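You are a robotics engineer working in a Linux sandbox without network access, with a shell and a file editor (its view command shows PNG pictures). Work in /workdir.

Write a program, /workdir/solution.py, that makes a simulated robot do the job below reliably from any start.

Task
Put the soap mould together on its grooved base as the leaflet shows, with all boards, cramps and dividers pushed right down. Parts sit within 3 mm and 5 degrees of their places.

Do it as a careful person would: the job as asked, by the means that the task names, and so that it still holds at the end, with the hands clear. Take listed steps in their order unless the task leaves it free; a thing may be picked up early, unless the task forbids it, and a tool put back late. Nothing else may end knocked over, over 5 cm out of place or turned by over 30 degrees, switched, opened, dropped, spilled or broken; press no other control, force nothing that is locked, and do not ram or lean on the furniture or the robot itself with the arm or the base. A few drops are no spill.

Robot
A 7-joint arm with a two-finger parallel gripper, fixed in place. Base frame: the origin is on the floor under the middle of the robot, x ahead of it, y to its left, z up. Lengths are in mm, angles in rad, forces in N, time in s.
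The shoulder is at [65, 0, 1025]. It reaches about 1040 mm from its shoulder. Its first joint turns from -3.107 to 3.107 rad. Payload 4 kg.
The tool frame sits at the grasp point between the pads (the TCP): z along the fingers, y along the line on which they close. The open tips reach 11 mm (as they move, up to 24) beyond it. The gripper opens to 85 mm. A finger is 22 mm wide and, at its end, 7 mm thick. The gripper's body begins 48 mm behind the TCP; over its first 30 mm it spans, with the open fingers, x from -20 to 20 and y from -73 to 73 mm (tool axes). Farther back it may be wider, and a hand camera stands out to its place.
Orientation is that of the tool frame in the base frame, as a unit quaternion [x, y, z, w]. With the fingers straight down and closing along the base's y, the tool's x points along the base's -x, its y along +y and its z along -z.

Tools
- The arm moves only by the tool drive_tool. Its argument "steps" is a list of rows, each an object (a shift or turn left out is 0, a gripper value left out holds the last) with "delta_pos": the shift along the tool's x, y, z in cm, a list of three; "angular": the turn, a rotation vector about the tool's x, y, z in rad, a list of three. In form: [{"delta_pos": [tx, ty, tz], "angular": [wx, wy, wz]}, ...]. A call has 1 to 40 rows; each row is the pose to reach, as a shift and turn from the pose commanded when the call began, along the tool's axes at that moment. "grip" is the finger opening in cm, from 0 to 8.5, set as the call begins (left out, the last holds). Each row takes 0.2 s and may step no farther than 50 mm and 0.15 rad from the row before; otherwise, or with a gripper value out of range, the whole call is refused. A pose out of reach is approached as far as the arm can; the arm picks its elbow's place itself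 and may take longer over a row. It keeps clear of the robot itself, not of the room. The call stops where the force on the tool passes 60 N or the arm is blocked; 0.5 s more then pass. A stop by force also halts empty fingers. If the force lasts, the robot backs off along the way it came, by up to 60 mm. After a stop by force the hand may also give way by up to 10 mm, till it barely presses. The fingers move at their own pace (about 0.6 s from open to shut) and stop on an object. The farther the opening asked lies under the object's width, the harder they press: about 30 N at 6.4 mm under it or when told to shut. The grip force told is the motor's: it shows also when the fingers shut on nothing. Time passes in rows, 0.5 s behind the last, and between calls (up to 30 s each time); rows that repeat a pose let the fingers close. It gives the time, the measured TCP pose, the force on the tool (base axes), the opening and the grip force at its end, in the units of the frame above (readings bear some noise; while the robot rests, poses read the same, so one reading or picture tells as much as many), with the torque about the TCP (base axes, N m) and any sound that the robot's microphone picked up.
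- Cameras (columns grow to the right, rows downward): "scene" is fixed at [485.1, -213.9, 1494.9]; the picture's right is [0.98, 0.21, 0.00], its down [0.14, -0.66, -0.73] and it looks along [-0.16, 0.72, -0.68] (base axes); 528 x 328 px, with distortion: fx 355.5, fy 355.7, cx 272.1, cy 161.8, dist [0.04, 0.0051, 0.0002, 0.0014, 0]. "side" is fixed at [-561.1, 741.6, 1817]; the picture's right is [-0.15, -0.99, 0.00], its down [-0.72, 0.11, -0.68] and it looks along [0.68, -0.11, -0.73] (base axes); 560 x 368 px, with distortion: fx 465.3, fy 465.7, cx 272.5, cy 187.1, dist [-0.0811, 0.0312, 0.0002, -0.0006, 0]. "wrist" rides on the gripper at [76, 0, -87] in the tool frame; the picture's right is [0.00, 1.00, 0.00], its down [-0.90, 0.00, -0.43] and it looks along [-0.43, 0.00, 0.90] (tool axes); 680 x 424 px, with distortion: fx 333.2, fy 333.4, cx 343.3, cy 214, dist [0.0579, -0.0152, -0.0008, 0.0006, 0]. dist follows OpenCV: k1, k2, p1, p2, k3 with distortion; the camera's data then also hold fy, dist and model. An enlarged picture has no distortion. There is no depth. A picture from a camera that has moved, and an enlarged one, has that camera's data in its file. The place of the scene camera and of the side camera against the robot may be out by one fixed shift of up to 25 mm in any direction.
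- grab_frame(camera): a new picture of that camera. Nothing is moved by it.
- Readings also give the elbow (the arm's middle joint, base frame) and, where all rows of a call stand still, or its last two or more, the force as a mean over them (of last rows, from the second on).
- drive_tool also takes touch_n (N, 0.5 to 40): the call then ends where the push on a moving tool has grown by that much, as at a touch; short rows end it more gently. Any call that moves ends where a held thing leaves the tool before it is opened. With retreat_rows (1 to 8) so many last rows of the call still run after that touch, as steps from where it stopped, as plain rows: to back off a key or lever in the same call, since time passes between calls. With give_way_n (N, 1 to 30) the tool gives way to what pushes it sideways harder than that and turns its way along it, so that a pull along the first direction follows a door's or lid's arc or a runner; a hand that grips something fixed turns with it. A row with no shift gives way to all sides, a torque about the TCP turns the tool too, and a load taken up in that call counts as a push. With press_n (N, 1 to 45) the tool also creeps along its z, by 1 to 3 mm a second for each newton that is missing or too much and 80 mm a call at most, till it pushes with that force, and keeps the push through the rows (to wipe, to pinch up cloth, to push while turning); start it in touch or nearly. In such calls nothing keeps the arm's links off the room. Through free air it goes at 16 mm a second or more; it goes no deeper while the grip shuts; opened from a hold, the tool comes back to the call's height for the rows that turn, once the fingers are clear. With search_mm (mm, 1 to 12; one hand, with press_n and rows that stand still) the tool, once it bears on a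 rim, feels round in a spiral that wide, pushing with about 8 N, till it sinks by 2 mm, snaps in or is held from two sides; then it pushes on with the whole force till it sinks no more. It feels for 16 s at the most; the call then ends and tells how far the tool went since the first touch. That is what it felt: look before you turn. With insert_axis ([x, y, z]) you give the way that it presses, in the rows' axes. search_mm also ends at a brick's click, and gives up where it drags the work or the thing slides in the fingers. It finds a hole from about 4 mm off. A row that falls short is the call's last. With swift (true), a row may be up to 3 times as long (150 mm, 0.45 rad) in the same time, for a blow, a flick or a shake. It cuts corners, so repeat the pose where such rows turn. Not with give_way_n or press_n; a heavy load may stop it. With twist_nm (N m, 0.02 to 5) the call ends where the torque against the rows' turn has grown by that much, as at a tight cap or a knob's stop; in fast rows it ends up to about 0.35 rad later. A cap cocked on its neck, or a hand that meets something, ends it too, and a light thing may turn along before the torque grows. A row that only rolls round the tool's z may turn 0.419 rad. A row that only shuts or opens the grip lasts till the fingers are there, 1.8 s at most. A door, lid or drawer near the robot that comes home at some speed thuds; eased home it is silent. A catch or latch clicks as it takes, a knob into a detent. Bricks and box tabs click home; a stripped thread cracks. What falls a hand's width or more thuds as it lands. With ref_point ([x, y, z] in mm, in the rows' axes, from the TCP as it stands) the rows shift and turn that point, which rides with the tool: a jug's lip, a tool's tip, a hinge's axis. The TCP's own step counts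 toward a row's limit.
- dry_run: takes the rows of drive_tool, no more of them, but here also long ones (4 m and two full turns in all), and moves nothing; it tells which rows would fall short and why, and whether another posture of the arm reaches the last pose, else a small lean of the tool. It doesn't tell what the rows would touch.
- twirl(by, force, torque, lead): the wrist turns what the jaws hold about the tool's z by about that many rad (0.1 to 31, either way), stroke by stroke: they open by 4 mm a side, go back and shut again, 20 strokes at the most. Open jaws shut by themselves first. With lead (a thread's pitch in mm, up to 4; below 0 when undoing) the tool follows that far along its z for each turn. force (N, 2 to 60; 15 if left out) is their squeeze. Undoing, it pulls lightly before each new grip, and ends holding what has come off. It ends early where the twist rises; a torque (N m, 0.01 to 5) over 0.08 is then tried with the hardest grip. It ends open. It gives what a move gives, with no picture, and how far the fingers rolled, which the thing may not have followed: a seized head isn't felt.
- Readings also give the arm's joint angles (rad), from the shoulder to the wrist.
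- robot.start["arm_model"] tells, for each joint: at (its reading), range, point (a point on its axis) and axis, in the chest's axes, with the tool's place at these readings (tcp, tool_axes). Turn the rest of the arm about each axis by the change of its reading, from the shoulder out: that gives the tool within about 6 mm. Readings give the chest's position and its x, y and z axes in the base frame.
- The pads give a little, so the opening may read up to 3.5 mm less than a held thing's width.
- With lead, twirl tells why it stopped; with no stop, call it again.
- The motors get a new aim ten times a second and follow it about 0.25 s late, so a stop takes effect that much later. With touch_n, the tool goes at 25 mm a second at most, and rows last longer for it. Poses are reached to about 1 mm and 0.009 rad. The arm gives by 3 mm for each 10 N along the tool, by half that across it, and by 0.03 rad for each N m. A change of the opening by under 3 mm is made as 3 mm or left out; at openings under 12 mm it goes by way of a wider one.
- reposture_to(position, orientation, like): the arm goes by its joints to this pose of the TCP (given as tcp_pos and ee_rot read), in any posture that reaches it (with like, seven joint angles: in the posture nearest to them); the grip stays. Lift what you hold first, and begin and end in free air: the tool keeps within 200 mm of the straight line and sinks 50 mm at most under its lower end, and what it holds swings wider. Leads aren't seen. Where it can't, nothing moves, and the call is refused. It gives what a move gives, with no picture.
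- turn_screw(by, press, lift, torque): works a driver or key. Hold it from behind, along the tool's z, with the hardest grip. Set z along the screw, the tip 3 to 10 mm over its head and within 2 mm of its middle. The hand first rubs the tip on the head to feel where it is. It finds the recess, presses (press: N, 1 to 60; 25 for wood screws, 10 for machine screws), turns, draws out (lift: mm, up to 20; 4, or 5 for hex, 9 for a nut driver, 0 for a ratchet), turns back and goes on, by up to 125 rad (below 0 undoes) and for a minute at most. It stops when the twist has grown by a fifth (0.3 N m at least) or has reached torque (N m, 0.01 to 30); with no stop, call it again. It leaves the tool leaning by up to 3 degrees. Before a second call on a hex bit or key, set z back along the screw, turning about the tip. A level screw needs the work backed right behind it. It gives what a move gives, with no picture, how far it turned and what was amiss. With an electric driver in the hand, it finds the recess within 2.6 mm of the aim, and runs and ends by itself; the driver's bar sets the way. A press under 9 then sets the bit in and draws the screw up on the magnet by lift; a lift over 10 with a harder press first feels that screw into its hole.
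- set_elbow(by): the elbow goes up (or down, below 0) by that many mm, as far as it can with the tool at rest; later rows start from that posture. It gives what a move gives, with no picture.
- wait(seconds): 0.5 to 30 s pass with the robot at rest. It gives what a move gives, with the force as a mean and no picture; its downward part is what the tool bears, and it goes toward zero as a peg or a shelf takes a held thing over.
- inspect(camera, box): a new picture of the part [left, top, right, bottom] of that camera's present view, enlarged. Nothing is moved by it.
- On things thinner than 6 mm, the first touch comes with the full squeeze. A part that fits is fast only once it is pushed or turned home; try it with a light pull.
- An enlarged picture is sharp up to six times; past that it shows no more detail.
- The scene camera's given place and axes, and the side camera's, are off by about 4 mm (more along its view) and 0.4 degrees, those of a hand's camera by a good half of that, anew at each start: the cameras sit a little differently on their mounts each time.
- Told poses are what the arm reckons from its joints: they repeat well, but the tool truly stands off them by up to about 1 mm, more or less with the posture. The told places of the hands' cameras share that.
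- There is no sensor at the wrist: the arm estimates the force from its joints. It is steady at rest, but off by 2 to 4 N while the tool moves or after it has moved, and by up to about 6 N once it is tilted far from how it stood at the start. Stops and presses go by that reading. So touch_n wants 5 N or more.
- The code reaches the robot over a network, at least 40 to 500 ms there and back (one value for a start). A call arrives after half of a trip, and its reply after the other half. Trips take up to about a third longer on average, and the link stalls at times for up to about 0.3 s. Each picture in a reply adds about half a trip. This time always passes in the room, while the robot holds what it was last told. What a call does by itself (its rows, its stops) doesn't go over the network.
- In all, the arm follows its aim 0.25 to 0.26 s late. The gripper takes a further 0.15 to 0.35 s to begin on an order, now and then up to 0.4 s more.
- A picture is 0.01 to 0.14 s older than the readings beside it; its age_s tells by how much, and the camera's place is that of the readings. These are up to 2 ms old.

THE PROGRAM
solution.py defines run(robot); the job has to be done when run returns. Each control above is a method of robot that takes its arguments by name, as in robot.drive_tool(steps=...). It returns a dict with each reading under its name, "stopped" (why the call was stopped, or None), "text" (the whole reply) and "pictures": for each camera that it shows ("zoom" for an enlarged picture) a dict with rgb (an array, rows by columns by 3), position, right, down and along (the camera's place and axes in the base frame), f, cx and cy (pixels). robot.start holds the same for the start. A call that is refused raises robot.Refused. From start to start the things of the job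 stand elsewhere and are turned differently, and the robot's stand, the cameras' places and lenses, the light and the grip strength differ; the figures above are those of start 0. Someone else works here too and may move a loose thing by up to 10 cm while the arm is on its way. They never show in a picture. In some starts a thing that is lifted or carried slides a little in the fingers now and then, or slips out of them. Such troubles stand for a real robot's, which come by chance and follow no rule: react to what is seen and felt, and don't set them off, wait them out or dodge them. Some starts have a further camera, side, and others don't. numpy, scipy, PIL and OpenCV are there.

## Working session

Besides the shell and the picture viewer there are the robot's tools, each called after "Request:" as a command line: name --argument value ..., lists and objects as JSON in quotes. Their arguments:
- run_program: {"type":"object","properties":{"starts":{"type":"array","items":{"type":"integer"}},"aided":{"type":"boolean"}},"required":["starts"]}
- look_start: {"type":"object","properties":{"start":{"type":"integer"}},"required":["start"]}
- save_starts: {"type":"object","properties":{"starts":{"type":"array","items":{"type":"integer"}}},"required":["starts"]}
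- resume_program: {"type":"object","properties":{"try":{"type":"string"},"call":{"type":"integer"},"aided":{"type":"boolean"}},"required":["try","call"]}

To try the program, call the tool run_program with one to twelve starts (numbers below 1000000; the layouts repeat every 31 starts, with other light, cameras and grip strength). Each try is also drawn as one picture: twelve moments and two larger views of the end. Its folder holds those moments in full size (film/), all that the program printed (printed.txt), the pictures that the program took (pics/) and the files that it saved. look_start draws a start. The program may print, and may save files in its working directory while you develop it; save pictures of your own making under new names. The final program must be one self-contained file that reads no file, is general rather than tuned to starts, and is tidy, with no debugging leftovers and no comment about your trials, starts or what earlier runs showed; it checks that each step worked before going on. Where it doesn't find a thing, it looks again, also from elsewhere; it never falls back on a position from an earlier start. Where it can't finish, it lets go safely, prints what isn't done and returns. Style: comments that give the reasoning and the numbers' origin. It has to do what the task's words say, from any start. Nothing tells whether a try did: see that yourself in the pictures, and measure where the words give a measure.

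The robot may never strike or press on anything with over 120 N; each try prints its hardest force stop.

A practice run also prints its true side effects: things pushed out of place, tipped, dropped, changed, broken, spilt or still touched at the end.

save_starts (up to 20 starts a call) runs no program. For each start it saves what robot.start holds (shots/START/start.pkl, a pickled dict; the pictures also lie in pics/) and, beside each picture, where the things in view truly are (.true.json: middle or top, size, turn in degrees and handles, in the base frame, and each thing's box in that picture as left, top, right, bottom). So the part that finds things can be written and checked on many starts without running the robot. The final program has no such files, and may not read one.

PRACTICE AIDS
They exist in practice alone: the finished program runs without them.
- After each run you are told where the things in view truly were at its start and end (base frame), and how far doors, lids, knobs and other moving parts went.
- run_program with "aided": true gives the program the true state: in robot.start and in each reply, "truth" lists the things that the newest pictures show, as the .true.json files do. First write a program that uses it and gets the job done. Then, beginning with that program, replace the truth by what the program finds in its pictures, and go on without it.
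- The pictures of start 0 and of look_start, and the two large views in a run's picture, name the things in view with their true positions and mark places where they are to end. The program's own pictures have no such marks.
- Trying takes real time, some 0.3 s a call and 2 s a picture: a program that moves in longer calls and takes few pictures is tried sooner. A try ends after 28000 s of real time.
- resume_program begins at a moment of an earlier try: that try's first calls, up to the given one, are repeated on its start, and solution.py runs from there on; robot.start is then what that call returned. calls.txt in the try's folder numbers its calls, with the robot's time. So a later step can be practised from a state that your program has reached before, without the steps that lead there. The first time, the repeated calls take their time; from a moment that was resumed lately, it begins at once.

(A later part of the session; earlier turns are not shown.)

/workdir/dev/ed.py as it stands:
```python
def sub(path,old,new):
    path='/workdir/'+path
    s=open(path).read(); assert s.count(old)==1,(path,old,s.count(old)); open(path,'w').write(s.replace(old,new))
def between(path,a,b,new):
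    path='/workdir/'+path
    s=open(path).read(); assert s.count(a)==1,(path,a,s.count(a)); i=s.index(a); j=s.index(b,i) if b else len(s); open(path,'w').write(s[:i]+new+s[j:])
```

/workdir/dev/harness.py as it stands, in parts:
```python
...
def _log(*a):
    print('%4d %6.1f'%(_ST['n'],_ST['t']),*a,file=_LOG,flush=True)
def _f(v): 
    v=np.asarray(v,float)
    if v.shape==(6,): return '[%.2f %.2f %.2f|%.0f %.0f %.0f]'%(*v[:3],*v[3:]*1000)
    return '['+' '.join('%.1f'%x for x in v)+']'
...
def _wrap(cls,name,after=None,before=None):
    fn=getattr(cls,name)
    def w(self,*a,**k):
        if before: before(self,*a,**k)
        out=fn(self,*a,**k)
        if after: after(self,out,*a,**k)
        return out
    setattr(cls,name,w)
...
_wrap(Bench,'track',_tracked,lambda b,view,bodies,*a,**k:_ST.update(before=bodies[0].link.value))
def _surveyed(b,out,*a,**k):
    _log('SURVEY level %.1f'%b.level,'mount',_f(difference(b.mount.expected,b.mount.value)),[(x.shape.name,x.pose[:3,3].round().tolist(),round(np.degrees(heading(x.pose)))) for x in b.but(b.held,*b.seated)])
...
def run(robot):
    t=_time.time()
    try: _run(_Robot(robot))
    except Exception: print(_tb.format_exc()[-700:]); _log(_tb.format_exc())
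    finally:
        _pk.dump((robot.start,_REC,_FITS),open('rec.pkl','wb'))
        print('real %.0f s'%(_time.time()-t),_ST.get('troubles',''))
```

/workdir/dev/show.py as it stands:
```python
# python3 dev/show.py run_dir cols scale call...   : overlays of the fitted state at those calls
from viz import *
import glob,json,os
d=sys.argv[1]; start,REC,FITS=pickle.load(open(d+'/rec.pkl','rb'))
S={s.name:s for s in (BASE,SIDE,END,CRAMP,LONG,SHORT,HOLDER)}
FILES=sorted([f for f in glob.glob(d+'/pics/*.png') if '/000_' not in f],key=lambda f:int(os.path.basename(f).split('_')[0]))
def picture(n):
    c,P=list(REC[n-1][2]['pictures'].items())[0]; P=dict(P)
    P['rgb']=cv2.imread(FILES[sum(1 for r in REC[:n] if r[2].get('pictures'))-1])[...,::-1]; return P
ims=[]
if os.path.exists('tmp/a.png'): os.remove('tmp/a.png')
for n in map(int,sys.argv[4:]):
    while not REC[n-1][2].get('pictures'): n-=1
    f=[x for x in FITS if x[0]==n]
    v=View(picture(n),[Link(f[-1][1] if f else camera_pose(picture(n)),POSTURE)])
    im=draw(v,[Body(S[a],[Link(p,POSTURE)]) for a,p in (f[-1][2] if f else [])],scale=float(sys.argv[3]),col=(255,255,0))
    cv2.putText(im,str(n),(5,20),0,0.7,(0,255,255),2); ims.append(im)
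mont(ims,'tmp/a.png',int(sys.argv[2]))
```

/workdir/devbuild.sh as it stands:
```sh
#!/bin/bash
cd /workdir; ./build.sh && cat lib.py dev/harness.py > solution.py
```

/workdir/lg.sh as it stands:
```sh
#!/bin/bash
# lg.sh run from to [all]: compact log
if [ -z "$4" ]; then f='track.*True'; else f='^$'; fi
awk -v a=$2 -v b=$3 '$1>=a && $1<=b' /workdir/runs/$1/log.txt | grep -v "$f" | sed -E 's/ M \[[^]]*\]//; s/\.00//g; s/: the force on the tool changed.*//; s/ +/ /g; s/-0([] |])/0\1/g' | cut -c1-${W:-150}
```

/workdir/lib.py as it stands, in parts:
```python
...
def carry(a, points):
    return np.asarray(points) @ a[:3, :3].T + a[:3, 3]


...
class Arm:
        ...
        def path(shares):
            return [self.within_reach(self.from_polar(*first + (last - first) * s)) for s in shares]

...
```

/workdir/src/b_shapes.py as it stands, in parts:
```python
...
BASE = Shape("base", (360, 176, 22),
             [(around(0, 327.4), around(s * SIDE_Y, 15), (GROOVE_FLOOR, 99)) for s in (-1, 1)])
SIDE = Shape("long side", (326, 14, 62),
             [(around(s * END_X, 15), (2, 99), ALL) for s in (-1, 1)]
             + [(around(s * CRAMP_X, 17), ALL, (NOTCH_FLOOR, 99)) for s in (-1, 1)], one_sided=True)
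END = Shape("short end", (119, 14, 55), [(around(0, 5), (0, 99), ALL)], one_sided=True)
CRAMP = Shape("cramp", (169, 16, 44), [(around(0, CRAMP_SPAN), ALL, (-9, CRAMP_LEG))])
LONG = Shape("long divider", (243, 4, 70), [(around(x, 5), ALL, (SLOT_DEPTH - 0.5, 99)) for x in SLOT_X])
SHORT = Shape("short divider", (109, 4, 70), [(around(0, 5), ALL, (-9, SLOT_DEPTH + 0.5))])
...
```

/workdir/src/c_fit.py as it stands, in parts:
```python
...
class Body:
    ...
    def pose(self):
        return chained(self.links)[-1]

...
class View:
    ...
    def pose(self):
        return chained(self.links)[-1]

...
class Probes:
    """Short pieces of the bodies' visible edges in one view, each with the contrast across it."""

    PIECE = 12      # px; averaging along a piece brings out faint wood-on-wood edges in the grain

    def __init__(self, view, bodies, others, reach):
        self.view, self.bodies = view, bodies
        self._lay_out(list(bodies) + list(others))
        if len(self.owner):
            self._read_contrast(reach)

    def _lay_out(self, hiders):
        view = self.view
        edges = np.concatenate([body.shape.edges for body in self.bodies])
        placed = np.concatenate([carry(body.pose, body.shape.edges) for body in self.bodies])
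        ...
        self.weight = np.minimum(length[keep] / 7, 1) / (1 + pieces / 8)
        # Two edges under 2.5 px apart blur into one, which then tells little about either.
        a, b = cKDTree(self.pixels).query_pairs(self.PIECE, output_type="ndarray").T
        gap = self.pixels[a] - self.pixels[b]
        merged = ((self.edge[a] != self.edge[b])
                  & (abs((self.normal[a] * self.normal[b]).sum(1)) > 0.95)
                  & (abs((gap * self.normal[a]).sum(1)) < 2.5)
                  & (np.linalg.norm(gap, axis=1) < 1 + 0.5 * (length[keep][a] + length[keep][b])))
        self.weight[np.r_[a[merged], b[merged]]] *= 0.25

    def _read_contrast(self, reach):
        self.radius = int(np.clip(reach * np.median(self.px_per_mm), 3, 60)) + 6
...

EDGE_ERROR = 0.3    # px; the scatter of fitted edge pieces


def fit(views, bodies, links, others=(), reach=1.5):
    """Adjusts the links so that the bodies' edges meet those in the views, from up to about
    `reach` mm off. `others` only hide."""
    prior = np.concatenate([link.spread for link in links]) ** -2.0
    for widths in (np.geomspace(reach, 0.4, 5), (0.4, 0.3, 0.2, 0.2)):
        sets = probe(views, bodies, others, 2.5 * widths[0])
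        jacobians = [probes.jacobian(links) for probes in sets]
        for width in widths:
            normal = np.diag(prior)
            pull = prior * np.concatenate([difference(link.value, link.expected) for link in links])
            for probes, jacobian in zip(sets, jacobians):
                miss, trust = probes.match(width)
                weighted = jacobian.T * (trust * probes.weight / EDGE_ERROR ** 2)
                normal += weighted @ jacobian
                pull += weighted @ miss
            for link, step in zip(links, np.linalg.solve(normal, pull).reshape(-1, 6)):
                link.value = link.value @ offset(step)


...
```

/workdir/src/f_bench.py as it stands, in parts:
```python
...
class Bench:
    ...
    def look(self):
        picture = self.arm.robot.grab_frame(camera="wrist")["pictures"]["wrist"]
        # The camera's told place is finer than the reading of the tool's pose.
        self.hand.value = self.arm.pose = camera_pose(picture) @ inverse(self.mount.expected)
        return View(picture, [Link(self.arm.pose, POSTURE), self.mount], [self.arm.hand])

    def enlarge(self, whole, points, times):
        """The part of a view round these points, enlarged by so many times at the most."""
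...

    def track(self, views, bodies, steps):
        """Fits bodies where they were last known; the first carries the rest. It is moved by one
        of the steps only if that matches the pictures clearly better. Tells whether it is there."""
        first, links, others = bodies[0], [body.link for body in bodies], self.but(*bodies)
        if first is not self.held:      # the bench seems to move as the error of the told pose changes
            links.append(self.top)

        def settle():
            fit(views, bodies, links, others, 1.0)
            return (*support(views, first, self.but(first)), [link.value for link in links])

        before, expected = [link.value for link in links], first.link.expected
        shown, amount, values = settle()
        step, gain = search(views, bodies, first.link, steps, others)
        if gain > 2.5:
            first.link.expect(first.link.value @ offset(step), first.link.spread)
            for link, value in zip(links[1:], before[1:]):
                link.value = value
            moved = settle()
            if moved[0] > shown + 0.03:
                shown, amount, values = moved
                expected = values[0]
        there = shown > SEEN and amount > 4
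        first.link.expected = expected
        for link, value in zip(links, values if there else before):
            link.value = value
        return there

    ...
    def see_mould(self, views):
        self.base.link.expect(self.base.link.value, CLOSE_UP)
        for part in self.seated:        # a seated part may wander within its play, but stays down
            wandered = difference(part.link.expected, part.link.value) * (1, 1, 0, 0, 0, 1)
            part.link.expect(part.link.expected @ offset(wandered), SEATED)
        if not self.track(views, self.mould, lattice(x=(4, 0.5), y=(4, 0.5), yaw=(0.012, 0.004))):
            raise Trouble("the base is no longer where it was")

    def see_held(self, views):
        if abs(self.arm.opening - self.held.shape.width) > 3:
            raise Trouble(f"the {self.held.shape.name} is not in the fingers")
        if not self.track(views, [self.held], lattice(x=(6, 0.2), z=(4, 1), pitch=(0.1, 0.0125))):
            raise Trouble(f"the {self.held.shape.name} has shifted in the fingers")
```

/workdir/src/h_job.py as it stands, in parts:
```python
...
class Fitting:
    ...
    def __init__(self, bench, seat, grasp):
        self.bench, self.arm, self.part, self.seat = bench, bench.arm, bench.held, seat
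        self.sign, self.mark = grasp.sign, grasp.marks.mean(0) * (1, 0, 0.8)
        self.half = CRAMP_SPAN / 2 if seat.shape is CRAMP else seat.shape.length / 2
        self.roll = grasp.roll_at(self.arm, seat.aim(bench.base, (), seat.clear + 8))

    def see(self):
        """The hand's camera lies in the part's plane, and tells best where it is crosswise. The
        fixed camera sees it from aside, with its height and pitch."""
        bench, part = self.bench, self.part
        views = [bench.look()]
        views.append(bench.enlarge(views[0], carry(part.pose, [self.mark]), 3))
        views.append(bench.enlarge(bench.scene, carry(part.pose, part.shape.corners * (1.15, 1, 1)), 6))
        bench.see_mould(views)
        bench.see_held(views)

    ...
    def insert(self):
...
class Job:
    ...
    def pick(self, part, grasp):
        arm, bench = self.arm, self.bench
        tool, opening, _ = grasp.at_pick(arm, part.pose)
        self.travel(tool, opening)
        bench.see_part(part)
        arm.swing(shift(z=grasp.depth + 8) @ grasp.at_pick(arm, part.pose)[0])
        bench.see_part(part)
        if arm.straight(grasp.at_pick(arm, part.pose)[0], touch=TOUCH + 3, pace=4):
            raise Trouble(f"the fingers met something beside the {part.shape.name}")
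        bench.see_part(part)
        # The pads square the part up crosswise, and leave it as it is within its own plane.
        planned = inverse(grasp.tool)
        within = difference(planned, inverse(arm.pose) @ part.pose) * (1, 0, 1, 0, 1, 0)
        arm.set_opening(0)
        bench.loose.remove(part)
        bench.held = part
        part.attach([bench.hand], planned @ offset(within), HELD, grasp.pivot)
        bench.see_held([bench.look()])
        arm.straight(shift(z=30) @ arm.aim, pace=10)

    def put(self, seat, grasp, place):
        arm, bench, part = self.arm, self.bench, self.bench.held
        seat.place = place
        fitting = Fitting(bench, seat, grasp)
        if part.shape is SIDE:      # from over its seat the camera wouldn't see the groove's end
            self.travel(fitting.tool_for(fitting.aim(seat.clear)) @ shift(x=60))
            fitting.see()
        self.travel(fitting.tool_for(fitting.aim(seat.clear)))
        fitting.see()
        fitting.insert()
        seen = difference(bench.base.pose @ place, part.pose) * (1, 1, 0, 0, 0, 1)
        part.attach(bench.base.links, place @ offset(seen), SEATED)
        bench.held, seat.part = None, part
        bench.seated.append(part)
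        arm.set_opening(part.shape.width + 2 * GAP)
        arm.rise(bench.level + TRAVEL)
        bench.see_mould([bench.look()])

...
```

```bash
cd /workdir && grep SCENE runs/018_start23/log.txt; ./lg.sh 018_start23 100 147 all | cut -c1-130; python3 dev/show.py runs/018_start23 3 1 22 23 24 141 142 143
```

```text
  24   40.9 SCENE [-0.20 4.25 7.43|-2 5 1]
 101 174.2 track base True 0.87/12 0.92/6 0.87/23 [-0.24 -0.01 0|0 0 0] top[-0.15 0.04 0.44|3 2 -1]
 101 174.2 track long side held True 0.63/44 0.67/47 0.19/35 [1.33 0.92 1.05|44 -35 3] 
 102 178.6 drive [44.85 -5.31 89.68|40 14 -15]x7 F [1.6 1.0 0.2] w 14.1 
 105 178.6 track base True 0.84/10 0.89/5 0.83/26 [1.17 -0.13 0|0 0 -1] top[-0.15 -0.11 0.78|1 1 1]
 105 178.6 track long side held True 0.60/44 0.81/46 0.18/30 [-0.40 0.23 0.49|6 4 5] 
 106 181.9 drive [1.11 -0.90 -0.66|4 -1 3]x1 F [0.8 0.5 -0.3] w 14.1 
 108 183.7 drive [-0.14 0.97 0|9 0 -4]x1 F [1.9 0.3 -0.7] w 14.1 
 110 185.5 drive [-0.05 -1.08 0.29|-10 0 4]x1 F [1.8 0.4 -1.0] w 14.1 
 111 185.5 lined [1] [[-0.34, -0.2, 0.06], [-0.34, -0.1, 0.36]]
 112 187.9 drive [2.59 -0.01 5.48|0 0 0]x4 {'touch_n': 10.0} F [1.7 1.4 2.2] w 14.1 
 115 187.9 track base True 0.82/10 0.90/5 0.78/26 [-0.06 0.02 0|0 0 -1] top[-0.24 -0.18 0.83|1 1 1]
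 115 187.9 track long side held True 0.69/45 0.78/47 0.21/26 [-0.08 0.12 -1.12|1 15 0] 
 115 187.9 sunk to [19.7 22.0] (0, 22) True
 116 191.2 drive [1.01 1 -1.87|5 -10 -2]x1 F [1.4 4.5 1.5] w 14.1 
 119 191.2 track base True 0.83/10 0.90/5 0.79/25 [0.10 -0.02 0|0 0 0] top[-0.06 -0.05 0.79|1 1 1]
 119 191.2 track long side held True 0.66/45 0.79/46 0.22/26 [0.06 -0.08 0.50|0 -3 -1] 
 120 194.5 drive [1.89 -0.50 0.99|-5 4 0]x1 F [-0.3 5.5 3.8] w 14.1 
 122 196.3 drive [0 0.47 0|9 0 -4]x1 F [0.3 6.5 3.1] w 14.1 
 124 198.1 drive [0.01 -0.94 0.01|-10 0 4]x1 F [-1.0 5.7 4.0] w 14.1 
 126 199.9 drive [0 0.07 0|5 0 -2]x1 F [-1.0 5.7 3.9] w 14.1 
 128 201.6 drive [0 -0.12 0|2 0 -1]x1 F [-0.9 5.6 3.9] w 14.1 
 131 201.6 track base True 0.81/10 0.90/5 0.77/25 [0.19 0.01 0|0 0 0] top[-0.18 -0.14 1.01|1 1 1]
 131 201.6 track long side held True 0.67/47 0.78/46 0.24/24 [0.17 0.11 -0.03|0 11 0] 
 132 204.8 drive [0.25 -0.59 -0.74|-7 -11 5]x1 F [-1.2 5.3 2.1] w 14.1 
 134 206.6 drive [0.14 0.89 0.30|10 0 -5]x1 F [-0.2 4.4 4.0] w 14.1 
 136 208.4 drive [0.03 -0.20 0.07|-7 0 3]x1 F [-0.2 4.5 4.1] w 14.1 
 138 210.2 drive [0 0.24 0|0 0 0]x1 F [-0.1 4.4 4.2] w 14.1 
 139 210.2 lined [-1] [[2.36, -0.48, -0.54], [2.36, -0.47, 1.61]]
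 140 212.9 drive [2.94 0.01 5.95|0 0 0]x4 {'touch_n': 10.0} F [1.0 3.3 2.5] w 14.1 stopped in row 4
 143 212.9 track base True 0.81/10 0.89/5 0.80/24 [0.26 0.01 0|0 0 0] top[-0.18 -0.14 0.91|1 1 2]
 143 212.9 track long side held True 0.66/44 0.79/47 0.21/25 [0.18 -0.06 0.21|1 10 0] 
 143 212.9 WAGGLE at [20.3 23.7]
 144 219.6 drive [0.44 0 0.90|0 0 0]x18 F [0.7 3.3 3.5] w 14.1 
 147 219.6 track base True 0.82/10 0.89/5 0.77/26 [0.59 0.02 0|0 0 -1] top[-0.36 -0.28 0.98|1 1 1]
 147 219.6 track long side held True 0.66/43 0.77/47 0.23/25 [0.02 0.03 -0.30|-2 5 -1] 
 147 219.6 sunk to [20.8 22.6] (1, 22) False
 147 219.6 MISS hook ()
```

View /workdir/tmp/a.png

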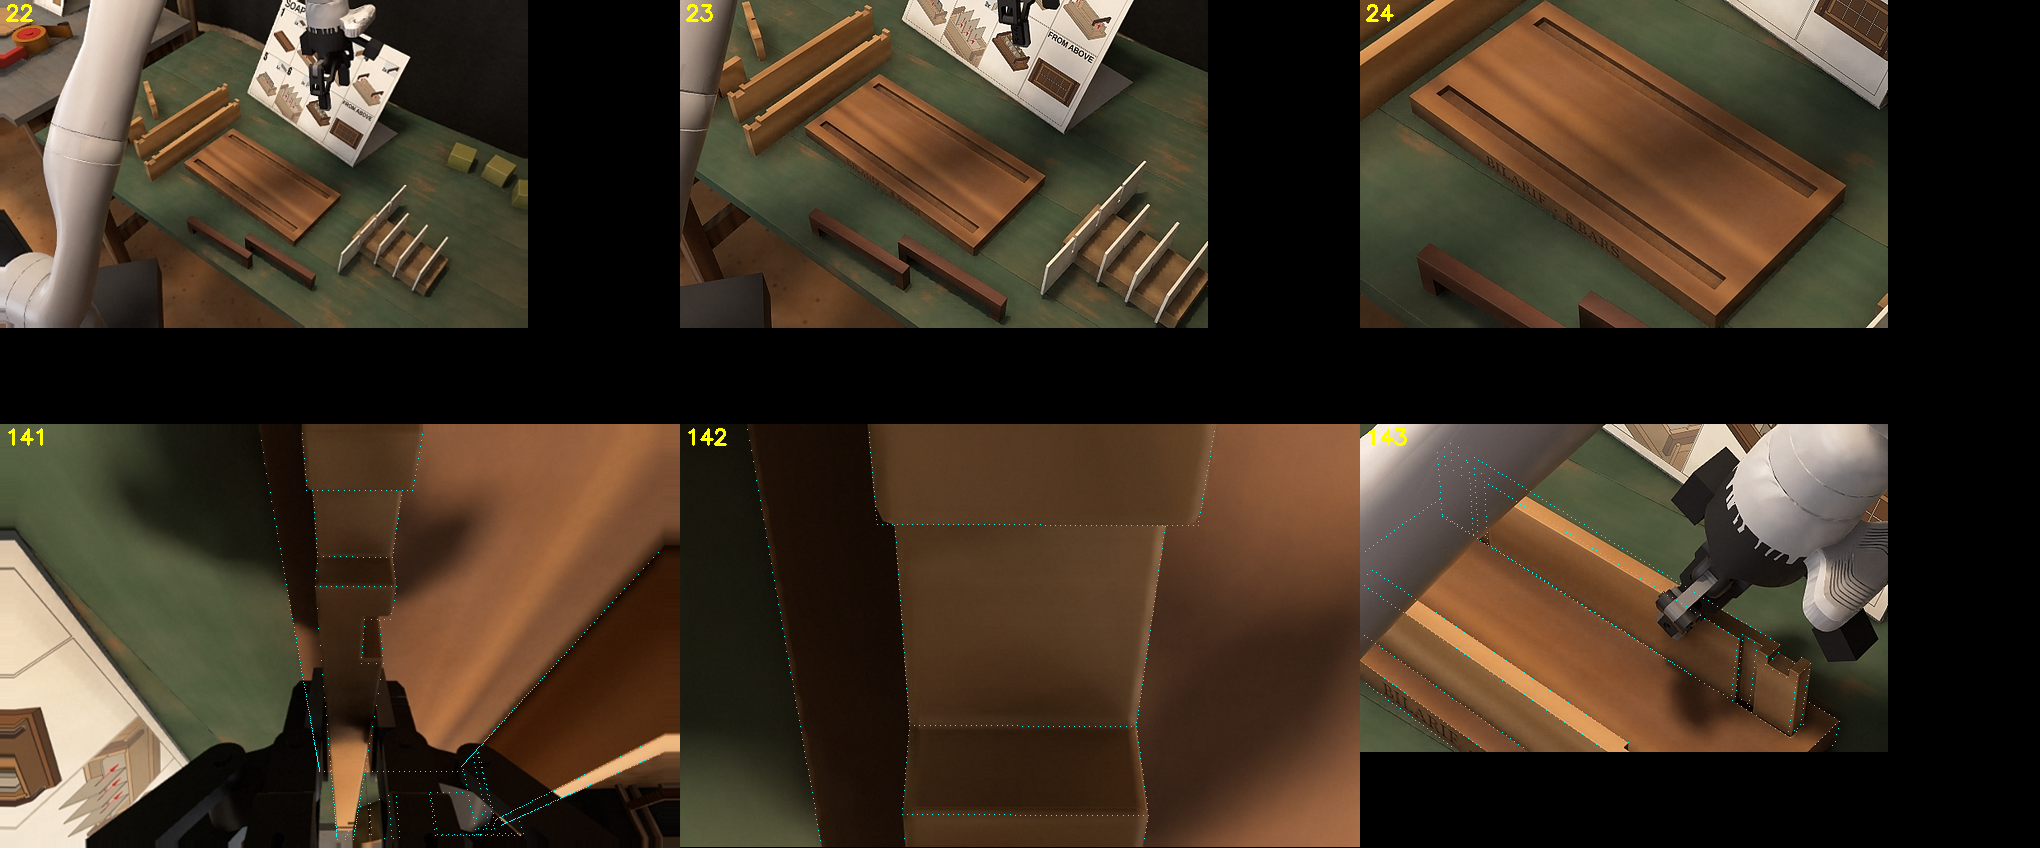

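```bash
cd /workdir && cat > tmp/e1.py <<'E'
import sys; sys.path.insert(0,'dev')
from ed import *
f='src/c_fit.py'
sub(f,'''        self.weight[np.r_[a[merged], b[merged]]] *= 0.25
''','''        self.weight[np.r_[a[merged], b[merged]]] *= 0.25
        self.certainty = 1 / (self.SCATTER ** 2 / self.weight + pieces * (self.ROUNDING * self.px_per_mm) ** 2)
''')
sub(f,'''    PIECE = 12      # px; averaging along a piece brings out faint wood-on-wood edges in the grain
''','''    PIECE = 12          # px; averaging along a piece brings out faint wood-on-wood edges in the grain
    SCATTER = 0.3       # px; the error of one piece
    ROUNDING = 0.15     # mm; that of a whole edge, since the real ones are rounded by half a millimetre
''')
sub(f,'''EDGE_ERROR = 0.3    # px; the scatter of fitted edge pieces


''','')
sub(f,"(trust * probes.weight / EDGE_ERROR ** 2)","(trust * probes.certainty)")
f='src/h_job.py'
between(f,"        views = [bench.look()]\n","        bench.see_mould",'''        views = bench.look_at(part)
''')
sub(f,'''        self.sign, self.mark = grasp.sign, grasp.marks.mean(0) * (1, 0, 0.8)
''','''        self.sign = grasp.sign
''')
sub(f,"bench.see_held([bench.look()])","bench.see_held(bench.look_at(part))")
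sub(f,"bench.see_mould([bench.look()])","bench.see_mould(bench.look_at(bench.base))")
f='src/f_bench.py'
sub(f,"    def track(",'''    def look_at(self, body):
        return [self.look(), self.enlarge(self.scene, carry(body.pose, body.shape.corners * (1.15, 1, 1)), 6)]

    def track(''')
sub(f,"amount > 4","amount > 3")
sub('dev/harness.py',"def _surveyed",'''_NAMES={'grooved mould base':BASE,'long mould side':SIDE,'short mould end':END,'dark wooden cramp':CRAMP,'long white divider':LONG,'short white divider':SHORT}
def _miss(body):
    c=carry(body.pose,(0,0,body.shape.height/2))
    d=[np.array(t['centre'])-c for t in _ST.get('truth',[]) if _NAMES.get(t['name']) is body.shape]
    return min(d,key=np.linalg.norm) if d else None
def _held(b,out,*a):
    x,y=_miss(b.held),_miss(b.base)
    if x is not None and y is not None:
        e=(x-y)@b.held.pose[:3,:3]; _log('  track truth-est',_f(e),'BAD' if abs(e).max()>1.6 else 'True')
_wrap(Bench,'see_held',_held)
def _surveyed''')
sub('dev/harness.py',"print(_tb.format_exc()[-700:])","print(_tb.format_exc()[-160:])")
E
python3 tmp/e1.py && ./devbuild.sh
```

```text
(no output)
```

Request:
run_program --starts '[23,8]' --aided true

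```text
start 23: the program ran to its end; ended at 587 s after 434 calls; force stops 0; side effects: mould spine is still touched; picture: runs/019_start23/film.png
truly, at the start (base frame, mm): grooved mould base middle [419.0, 379.0, 752.0], turned -53.0 degrees; long mould side middle [281.0, 546.0, 772.0], turned 39.0 degrees; short mould end middle [98.0, 593.0, 768.0], turned -49.0 degrees; dark wooden cramp middle [416.0, 142.0, 763.0], turned 42.0 degrees; long mould side middle [257.0, 626.0, 772.0], turned 38.0 degrees; short mould end middle [166.0, 738.0, 768.0], turned 10.0 degrees; dark wooden cramp middle [299.0, 214.0, 763.0], turned 43.0 degrees; long white divider middle [630.0, 171.0, 784.0], turned 36.0 degrees; short white divider middle [657.0, 134.0, 784.0], turned -54.0 degrees; short white divider middle [683.0, 98.0, 784.0], turned -54.0 degrees; short white divider middle [710.0, 62.0, 784.0], turned -54.0 degrees
truly, at the end (base frame, mm): grooved mould base middle [419.0, 379.0, 752.0], turned -53.0 degrees; long mould side middle [468.0, 417.0, 787.0], turned 127.0 degrees; short mould end middle [345.0, 478.0, 790.0], turned -53.0 degrees; dark wooden cramp middle [330.0, 497.0, 808.0], turned -53.0 degrees; long mould side middle [369.0, 342.0, 787.0], turned -53.0 degrees; short mould end middle [493.0, 281.0, 790.0], turned 127.0 degrees; dark wooden cramp middle [507.0, 262.0, 808.0], turned -53.0 degrees; long white divider middle [420.0, 378.0, 825.0], turned -53.0 degrees; short white divider middle [657.0, 134.0, 784.0], turned -54.0 degrees; short white divider middle [683.0, 98.0, 784.0], turned -54.0 degrees; short white divider middle [710.0, 62.0, 784.0], turned -54.0 degrees; divider holder middle [670.0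, 116.0, 756.0], turned -54.0 degrees; leaflet middle [639.0, 615.0, 874.0], turned -60.0 degrees
^^
  File "solution.py", line 1218, in insert
    raise Trouble(f"the {name} doesn't go right down")
<run_path>.Trouble: the long divider doesn't go right down

real 616 s ['272:wag cramp', '275:hook cramp', '304:wag cramp', '307:hook cramp', '323:wag cramp', '326:hook cramp', '345:wag cramp', '358:wag cramp', "434:the long divider doesn't go right down"]

start 8: the program ran to its end; ended at 99 s after 70 calls; force stops 0; side effects: mould side1 is still touched; picture: runs/019_start8/film.png
truly, at the start (base frame, mm): grooved mould base middle [473.0, 441.0, 751.0], turned -45.0 degrees; long mould side middle [321.0, 600.0, 772.0], turned 42.0 degrees; short mould end middle [157.0, 582.0, 768.0], turned -40.0 degrees; dark wooden cramp middle [438.0, 212.0, 762.0], turned 40.0 degrees; long mould side middle [250.0, 610.0, 772.0], turned 42.0 degrees; short mould end middle [154.0, 678.0, 768.0], turned 109.0 degrees; dark wooden cramp middle [315.0, 398.0, 762.0], turned -143.0 degrees; long white divider middle [611.0, 179.0, 783.0], turned 26.0 degrees; short white divider middle [631.0, 139.0, 783.0], turned -64.0 degrees; short white divider middle [650.0, 98.0, 783.0], turned -64.0 degrees; short white divider middle [670.0, 58.0, 783.0], turned -64.0 degrees
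truly, at the end (base frame, mm): grooved mould base middle [473.0, 441.0, 752.0], turned -45.0 degrees; long mould side middle [321.0, 600.0, 772.0], turned 42.0 degrees; short mould end middle [157.0, 582.0, 768.0], turned -40.0 degrees; dark wooden cramp middle [438.0, 212.0, 762.0], turned 40.0 degrees; long mould side middle [429.0, 397.0, 789.0], turned -45.0 degrees; short mould end middle [154.0, 678.0, 768.0], turned 109.0 degrees; dark wooden cramp middle [315.0, 398.0, 762.0], turned -143.0 degrees; long white divider middle [611.0, 179.0, 783.0], turned 26.0 degrees; short white divider middle [631.0, 139.0, 783.0], turned -64.0 degrees; short white divider middle [650.0, 98.0, 783.0], turned -64.0 degrees; short white divider middle [670.0, 58.0, 783.0], turned -64.0 degrees; divider holder middle [641.0, 118.0, 755.0], turned -64.0 degrees; leaflet middle [596.0, 744.0, 873.0], turned -43.0 degrees
~~~^^
  File "solution.py", line 1218, in insert
    raise Trouble(f"the {name} doesn't go right down")
<run_path>.Trouble: the long side doesn't go right down

real 97 s ["70:the long side doesn't go right down"]
```

```bash
cd /workdir && ./lg.sh 019_start8 40 70 | cut -c1-110; echo; ./lg.sh 019_start23 20 434 | grep -v "x1 F\|SEATS" | grep "touch\|lined\|sunk\|lower\|P[IU]\|BAD\|WAG" | cut -c1-110; grep SEATS runs/019_start23/log.txt | tail -1
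```

```text
 40 82.2 drive [-60.62 0.14 0.60|-1 6 6]x5 F [0.5 -1.3 -1.1] w 14.0 
 42 82.2 track truth-est [-1.6 0.4 0.2] BAD
 43 84.9 drive [-0.85 -0.62 99.40|-1 -19 -1]x7 F [1.0 -2.0 -0.9] w 14.0 
 46 86.3 drive [1.25 0.02 -0.60|4 0 0]x1 F [0.3 -2.6 -0.8] w 14.0 
 48 87.4 drive [-0.34 -1.14 0.04|-10 0 0]x1 F [0.0 -1.9 -0.2] w 14.0 
 50 88.4 drive [0.08 0.85 -0.16|11 0 0]x1 F [-0.3 -0.3 -1.1] w 14.0 
 52 89.5 drive [0.03 -0.10 -0.17|-6 0 0]x1 F [0.0 -1.5 -0.1] w 14.0 
 54 90.6 drive [-0.28 -0.55 -0.32|-2 0 0]x1 F [-0.1 -1.2 0.0] w 14.0 
 56 90.6 lined [1] [[-0.38, -0.17, 0.93], [-0.38, 0.08, 0.88]]
 57 92.6 drive [0.14 -0.04 6.93|0 0 0]x4 {'touch_n': 10.0} F [0.4 -1.3 -0.3] w 14.0 
 59 92.6 sunk to [18.7 24.6] (0, 22) True
 60 94.0 drive [2.07 1.42 -0.38|3 4 -1]x1 F [0.3 -1.6 0.0] w 14.0 
 63 95.4 drive [0.32 -0.20 0.05|4 0 0]x1 F [0.2 -2.3 0.3] w 14.0 
 64 95.4 lined [-1] [[-0.12, -0.13, 0.55], [-0.11, 0.2, -0.81]]
 65 97.0 drive [0.06 0.01 4.19|0 0 0]x3 {'touch_n': 10.0} F [-1.5 -0.8 2.7] w 14.0 
 67 97.0 sunk to [20.2 16.8] (1, 22) True
 68 98.9 drive [-1.03 0.15 8.77|-3 -3 -3]x5 {'touch_n': 7.0} F [-1.4 -1.0 2.1] w 14.0 stopped in row 4
 70 98.9 lowered to [20.2 15.1] rim 22
 70 98.9 TROUBLE the long side doesn't go right down
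 70 98.9 Traceback (most recent call last):

 24 40.8 PICK long side [280.2 547.1 740.3] x 60 pitch -0.45 depth 28 roll 0
 30 83.7 drive [15.81 -0.34 33.22|1 -1 -1]x10 {'touch_n': 10.0} F [1.2 -0.2 -0.6] w 24.9 
 35 89.8 PUT long side [0.0 -62.0 15.0]
 46 109.1 lined [1] [[0.66, -0.21, 0.04], [0.66, -0.21, 0.46]]
 47 112.2 drive [2.75 -0.02 5.39|0 0 0]x4 {'touch_n': 10.0} F [2.3 2.4 -0.7] w 14.1 
 49 112.2 sunk to [18.5 25.1] (0, 22) True
 54 117.4 lined [-1] [[0.42, -0.2, -0.09], [0.42, -0.2, 0.68]]
 55 119.6 drive [2.56 -0.03 5.08|0 0 0]x3 {'touch_n': 10.0} F [1.4 2.4 1.5] w 14.1 
 57 119.6 sunk to [14.7 17.8] (1, 22) True
 58 122.9 drive [1.13 0.05 5.92|5 12 -2]x4 {'touch_n': 7.0} F [1.5 2.1 2.1] w 14.1 stopped in row 4
 60 122.9 lowered to [14.7 15.2] rim 22
 64 128.6 PICK long side [256.2 627.5 742.0] x 60 pitch -0.45 depth 28 roll 0
 70 146.8 drive [16.94 -0.47 31.46|-1 -1 1]x9 {'touch_n': 10.0} F [1.6 1.1 0.7] w 25.5 
 75 152.7 PUT long side [0.0 62.0 15.0]
 91 172.0 lined [1] [[-0.25, -0.05, 0.46], [-0.25, -1.35, 0.25]]
 92 174.4 drive [2.91 -0.03 5.77|0 0 0]x4 {'touch_n': 10.0} F [0.8 2.6 -2.0] w 14.1 
 94 174.4 sunk to [18.8 25.0] (0, 22) True
 105 184.8 lined [-1] [[0.7, 0.04, -0.36], [0.7, 0.22, 0.53]]
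 106 187.0 drive [2.48 -0.01 4.96|0 0 0]x3 {'touch_n': 10.0} F [0.7 -1.4 -1.2] w 14.1 
 108 187.0 sunk to [14.7 17.4] (1, 22) True
 109 190.2 drive [0.41 -0.72 7.17|1 7 2]x4 {'touch_n': 7.0} F [-0.6 -0.6 -0.4] w 14.1 stopped in row 4
 111 190.2 lowered to [14.3 15.0] rim 22
 115 195.9 PICK short end [95.9 595.3 740.9] x 0 pitch 0 depth 25 roll 0
 120 207.8 drive [-0.44 0.38 32.97|0 0 0]x9 {'touch_n': 10.0} F [1.3 1.9 0.9] w 25.5 
 125 213.5 PUT short end [122.5 0.0 22.0]
 136 226.0 lined [1] [[0.04, 0.12, -1.11], [0.04, 0.3, -1.33]]
 137 228.2 drive [0.24 0.03 4.89|0 0 0]x3 {'touch_n': 10.0} F [0.9 0.8 -0.8] w 14.1 
 139 228.2 sunk to [74.4 80.1] (0, 77.0) True
 146 235.0 lined [-1] [[-0.34, -0.47, 0.83], [-0.34, -0.23, 0.57]]
 147 237.4 drive [0.35 0.04 7.04|0 0 0]x4 {'touch_n': 10.0} F [1.4 -0.8 -0.7] w 14.1 
 149 237.4 sunk to [67.4 73.1] (1, 77.0) True
 150 242.1 drive [-1.22 -0.96 44.92|-5 50 -2]x12 {'touch_n': 7.0} F [1.3 1.3 0.6] w 14.1 
 152 242.1 lowered to [25.5 25.6] rim 77.0
 153 245.5 drive [-0.53 -0.01 10|-1 1 1]x6 {'touch_n': 7.0} F [1.5 1.2 0.6] w 14.1 stopped in row 6
 155 245.5 lowered to [22.9 22.7] rim 77.0
 159 251.0 PICK short end [164.1 739.1 740.2] x 0 pitch -0.15 depth 25 roll 0
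 164 263.7 drive [5.30 0.20 32.25|0 -1 -1]x9 {'touch_n': 10.0} F [2.1 1.6 0.1] w 25.2 
 169 269.5 PUT short end [-122.5 0.0 22.0]
 178 282.3 lined [1] [[0.61, -0.01, -0.94], [0.61, 0.06, -1.33]]
 179 284.5 drive [0.99 0.02 4.93|0 0 0]x3 {'touch_n': 10.0} F [0.5 0.7 -1.1] w 14.1 
 181 284.5 sunk to [74.7 80.1] (0, 77.0) True
 186 289.8 lined [-1] [[-0.33, -0.1, 0.15], [-0.33, 0.02, -0.25]]
 187 292.2 drive [1.25 0.02 6.14|0 0 0]x4 {'touch_n': 10.0} F [0.5 0.8 0.0] w 14.1 
 189 292.2 sunk to [67.7 73.6] (1, 77.0) True
 190 296.9 drive [5.80 -0.46 45.37|-4 52 1]x12 {'touch_n': 7.0} F [2.6 -2.4 -0.7] w 14.1 
 192 296.9 lowered to [25.1 24.1] rim 77.0
 193 300.2 drive [1.24 -0.12 9.44|0 -2 2]x5 {'touch_n': 7.0} F [1.8 -1.0 1.0] w 14.1 stopped in row 5
 195 300.2 lowered to [22.6 22.1] rim 77.0
 199 305.7 PICK cramp [415.2 143.4 739.4] x 10 pitch -0.15 depth 10 roll 0
 204 316.7 drive [3.27 0.24 17.29|-1 0 -1]x5 {'touch_n': 10.0} F [1.7 1.1 0.2] w 28.5 
 209 322.6 PUT cramp [147.0 0.0 45.0]
 217 337.4 lined [1] [[-0.67, -0.07, -0.52], [-0.67, -0.26, -0.56]]
 218 341.1 drive [2.65 -0.01 13.24|0 0 0]x7 {'touch_n': 10.0} F [1.7 1.7 -0.1] w 15.9 
 220 341.1 sunk to [66.7 72.3] (0, 69.0) True
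 223 343.7 lined [-1] [[0.15, 0.42, -0.1], [0.15, 0.03, -0.34]]
 224 346.8 drive [1.21 0 6.03|0 0 0]x4 {'touch_n': 10.0} F [1.4 0.9 0.1] w 15.9 
 226 346.8 sunk to [60.0 65.6] (1, 69.0) True
 227 349.8 drive [-0.89 0.48 6.86|0 43 0]x3 {'touch_n': 7.0} F [1.1 0.5 0.8] w 15.9 
 229 349.8 lowered to [55.9 55.7] rim 69.0
 232 352.3 lined [0] [[-0.25, -0.43, -0.01], [-0.25, 0.08, -0.16]]
 233 355.3 drive [0.94 0 5.91|0 0 0]x3 {'touch_n': 10.0} F [0.8 0.4 0.7] w 15.9 
 235 355.3 sunk to [49.7 49.3] (0, 53.0) True
 236 358.8 drive [1.94 0.13 10.86|0 -2 1]x6 {'touch_n': 7.0} F [1.1 0.1 1.5] w 15.9 stopped in row 6
 238 358.8 lowered to [46.0 45.2] rim 69.0
 242 364.5 PICK cramp [298.9 216.5 740.3] x 15 pitch -0.15 depth 10 roll 0
 247 375.3 drive [2.34 -0.29 17.44|1 0 0]x5 {'touch_n': 10.0} F [0.1 1.2 0.5] w 27.3 
 252 381.3 PUT cramp [-147.0 0.0 45.0]
 263 395.2 lined [1] [[-0.63, 0.04, -0.61], [-0.63, 0.25, -0.39]]
 264 398.3 drive [2.51 -0.07 13.18|0 0 0]x7 {'touch_n': 10.0} F [2.1 1.2 3.6] w 15.9 
 266 398.3 sunk to [64.9 73.0] (0, 69.0) True
 269 400.9 lined [-1] [[1.09, 0.47, 0.53], [1.1, -0.04, 0.27]]
 270 404.0 drive [1.16 0 6.62|0 0 0]x4 {'touch_n': 10.0} F [1.9 1.6 5.8] w 15.9 
 272 404.0 WAGGLE at [59.1 71.1]
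 275 410.0 sunk to [57.3 71.0] (1, 69.0) False
 284 419.1 lined [1] [[0.56, 0.2, -0.05], [0.57, 0.46, -1.77]]
 285 422.1 drive [1.65 0.05 13.83|0 0 0]x7 {'touch_n': 10.0} F [0.8 1.0 -0.2] w 15.9 
 287 422.1 sunk to [67.6 71.4] (0, 69.0) True
 301 434.3 lined [-1] [[0.76, -0.06, 0.05], [0.76, -0.16, -0.09]]
 302 437.5 drive [0.82 -0.02 6.32|0 0 0]x4 {'touch_n': 10.0} F [0.3 2.7 7.6] w 15.9 
 304 437.5 WAGGLE at [65.9 72.2]
 307 443.4 sunk to [60.6 70.7] (1, 69.0) False
 314 450.6 lined [1] [[0.6, 0.01, -0.6], [0.6, 0.44, -0.7]]
 315 453.6 drive [1.43 -0.09 13.30|0 0 0]x7 {'touch_n': 10.0} F [2.6 1.2 0.4] w 15.9 
 317 453.6 sunk to [67.0 73.0] (0, 69.0) True
 320 456.1 lined [-1] [[1.15, 0.9, -0.3], [1.15, -0.06, -0.59]]
 321 459.0 drive [0.62 0.01 5.83|0 0 0]x3 {'touch_n': 10.0} F [1.9 1.1 5.5] w 15.9 
 323 459.0 WAGGLE at [61.0 70.7]
 326 464.9 sunk to [58.3 70.3] (1, 69.0) False
 342 480.0 lined [1] [[-0.32, -0.05, -0.24], [-0.32, -0.14, -0.58]]
 343 483.0 drive [1.12 0.06 13.72|0 0 0]x7 {'touch_n': 10.0} F [1.7 1.6 4.1] w 15.9 
 345 483.0 WAGGLE at [68.8 77.2]
 348 488.9 sunk to [67.0 76.9] (0, 69.0) True
 355 495.8 lined [-1] [[0.78, 0.75, -0.55], [0.78, 0.06, -0.9]]
 356 498.0 drive [0.20 -0.03 5.56|0 0 0]x3 {'touch_n': 10.0} F [3.4 -1.6 2.4] w 15.9 
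 358 498.0 WAGGLE at [61.0 68.2]
 361 503.9 sunk to [58.7 66.0] (1, 69.0) True
 362 506.9 drive [-2.75 1.55 5.83|7 53 -6]x3 {'touch_n': 7.0} F [1.8 2.6 -0.7] w 15.9 
 364 506.9 lowered to [53.1 56.4] rim 69.0
 382 523.6 lined [0] [[0.07, 0.22, -0.41], [0.07, 0.25, -0.22]]
 383 525.8 drive [-0.23 -0.03 5.58|0 0 0]x3 {'touch_n': 10.0} F [1.9 1.5 1.2] w 15.9 
 385 525.8 sunk to [49.8 50.1] (0, 53.0) True
 386 529.5 drive [0.20 0.08 10.87|5 1 0]x6 {'touch_n': 7.0} F [1.7 1.8 0.2] w 15.9 stopped in row 6
 388 529.5 lowered to [43.6 45.4] rim 69.0
 392 534.9 PICK long divider [629.9 171.9 747.7] x 60 pitch 0 depth 25 roll 0
 397 545.1 drive [-0.15 0.10 33.54|0 -1 0]x9 {'touch_n': 10.0} F [1.0 1.6 1.9] w 15.3 
 402 550.9 PUT long divider [0.0 0.0 22.0]
 413 564.2 lined [1] [[-0.43, 0.04, 0.08], [-0.43, -0.45, 0.43]]
 414 566.7 drive [0.14 0.05 6.06|0 0 0]x4 {'touch_n': 10.0} F [2.5 0.8 0.4] w 3.9 
 416 566.7 sunk to [74.1 79.4] (0, 77.0) True
 425 575.5 lined [-1] [[-0.57, 0.68, -0.8], [-0.57, 0.15, -0.44]]
 426 577.9 drive [0.17 -0.02 6.04|0 0 0]x4 {'touch_n': 10.0} F [0.0 0.2 3.6] w 3.9 
 428 577.9 sunk to [69.8 75.2] (1, 77.0) True
 429 582.3 drive [-2.16 -0.88 43.93|5 24 3]x11 {'touch_n': 7.0} F [2.3 -0.7 1.7] w 3.9 stopped in row 10
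 431 582.3 track truth-est [0.6 -0.2 -1.8] BAD
 431 582.3 lowered to [35.8 66.3] rim 77.0
 432 585.5 drive [-5.86 0.08 27.34|8 123 1]x14 {'touch_n': 7.0} F [3.1 0.4 0.5] w 3.9 stopped in row 4
 434 585.5 lowered to [32.7 67.2] rim 77.0
 392  534.9 SEATS [-0.67 0.23 -0.04|3 -0 1] [-0.51 -0.10 0.06|-2 -0 3] [-0.37 -1.23 -0.07|-5 0 -8] [0.30 -0.58 0.02|-0 0 -8] [-0.50 -0.83 -0.03|-2 0 -10] [0.08 0.26 0.01|3 0 -9]
```

```bash
cd /workdir && python3 dev/show.py runs/019_start8 2 1.5 69 70 && cp tmp/a.png tmp/b.png && python3 dev/show.py runs/019_start23 2 1.5 271 272 430 431; ./lg.sh 019_start23 413 434 all | cut -c1-120; grep -E "^ *(426|429|432|270|302) .*drive" runs/019_start23/log.txt | grep -o "F .*\] w"
```

```text
 413 564.2 lined [1] [[-0.43, 0.04, 0.08], [-0.43, -0.45, 0.43]]
 414 566.7 drive [0.14 0.05 6.06|0 0 0]x4 {'touch_n': 10.0} F [2.5 0.8 0.4] w 3.9 
 416 566.7 track base True 0.47/10 0.69/15 [0.11 -0.01 0|0 0 0] top[-0.56 0.61 -0.32|0 -1 0]
 416 566.7 track long divider held True 0.85/12 0.84/47 [0.09 0 -0.04|0 5 1] 
 416 566.7 track truth-est [-0.4 -0.6 -0.7] True
 416 566.7 sunk to [74.1 79.4] (0, 77.0) True
 417 569.2 drive [1.75 -0.80 -0.52|-5 -5 2]x1 F [1.3 0.6 -1.6] w 3.9 
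 419 569.2 track base True 0.45/10 0.69/15 [-0.06 -0.10 0|0 0 0] top[-0.45 0.55 -0.24|1 0 0]
 419 569.2 track long divider held True 0.90/12 0.85/46 [-0.04 -0.07 0.19|0 -1 -1] 
 419 569.2 track truth-est [-0.0 -0.2 -0.8] True
 420 571.9 drive [1.39 0.17 0.71|-4 0 -3]x1 F [0.1 1.7 0.0] w 3.9 
 422 573.7 drive [-0.07 1.12 -0.55|10 0 0]x1 F [0.1 1.7 -2.5] w 3.9 
 424 575.5 drive [-0.37 -0.74 -0.04|-11 0 0]x1 F [1.1 0.4 -1.6] w 3.9 
 425 575.5 lined [-1] [[-0.57, 0.68, -0.8], [-0.57, 0.15, -0.44]]
 426 577.9 drive [0.17 -0.02 6.04|0 0 0]x4 {'touch_n': 10.0} F [0.0 0.2 3.6] w 3.9 
 428 577.9 track base True 0.43/10 0.68/15 [-0.12 0.04 0|0 0 0] top[-0.69 0.76 -0.26|1 -1 0]
 428 577.9 track long divider held True 0.89/10 0.86/46 [0 0.14 -0.18|0 1 2] 
 428 577.9 track truth-est [-0.6 -0.5 -0.4] True
 428 577.9 sunk to [69.8 75.2] (1, 77.0) True
 429 582.3 drive [-2.16 -0.88 43.93|5 24 3]x11 {'touch_n': 7.0} F [2.3 -0.7 1.7] w 3.9 stopped in row 10
 431 582.3 track base True 0.48/10 0.63/18 [0.62 -0.06 0|0 0 1] top[-0.66 0.24 -0.21|1 -1 0]
 431 582.3 track long divider held True 0.88/8 0.57/40 [-1.96 0.05 2.34|2 -115 3] 
 431 582.3 track truth-est [0.6 -0.2 -1.8] BAD
 431 582.3 lowered to [35.8 66.3] rim 77.0
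 432 585.5 drive [-5.86 0.08 27.34|8 123 1]x14 {'touch_n': 7.0} F [3.1 0.4 0.5] w 3.9 stopped in row 4
 434 585.5 track base True 0.44/10 0.61/20 [0.10 -0.06 0|0 0 -1] top[-0.58 0.12 -0.26|0 -1 0]
 434 585.5 track long divider held True 0.95/8 0.87/39 [-0.25 -0.06 -2.10|0 -40 -2] 
 434 585.5 track truth-est [0.1 -0.3 -0.6] True
 434 585.5 lowered to [32.7 67.2] rim 77.0
 434 585.5 TROUBLE the long divider doesn't go right down
 434 585.5 Traceback (most recent call last):
F [1.9 1.6 5.8] M [-0.16, 0.24, -0.09] w
F [0.3 2.7 7.6] M [-0.04, 0.24, -0.04] w
F [0.0 0.2 3.6] M [-0.07, 0.06, -0.03] w
F [2.3 -0.7 1.7] M [-0.12, 0.1, 0.03] w
F [3.1 0.4 0.5] M [0.01, 0.26, 0.03] w
```

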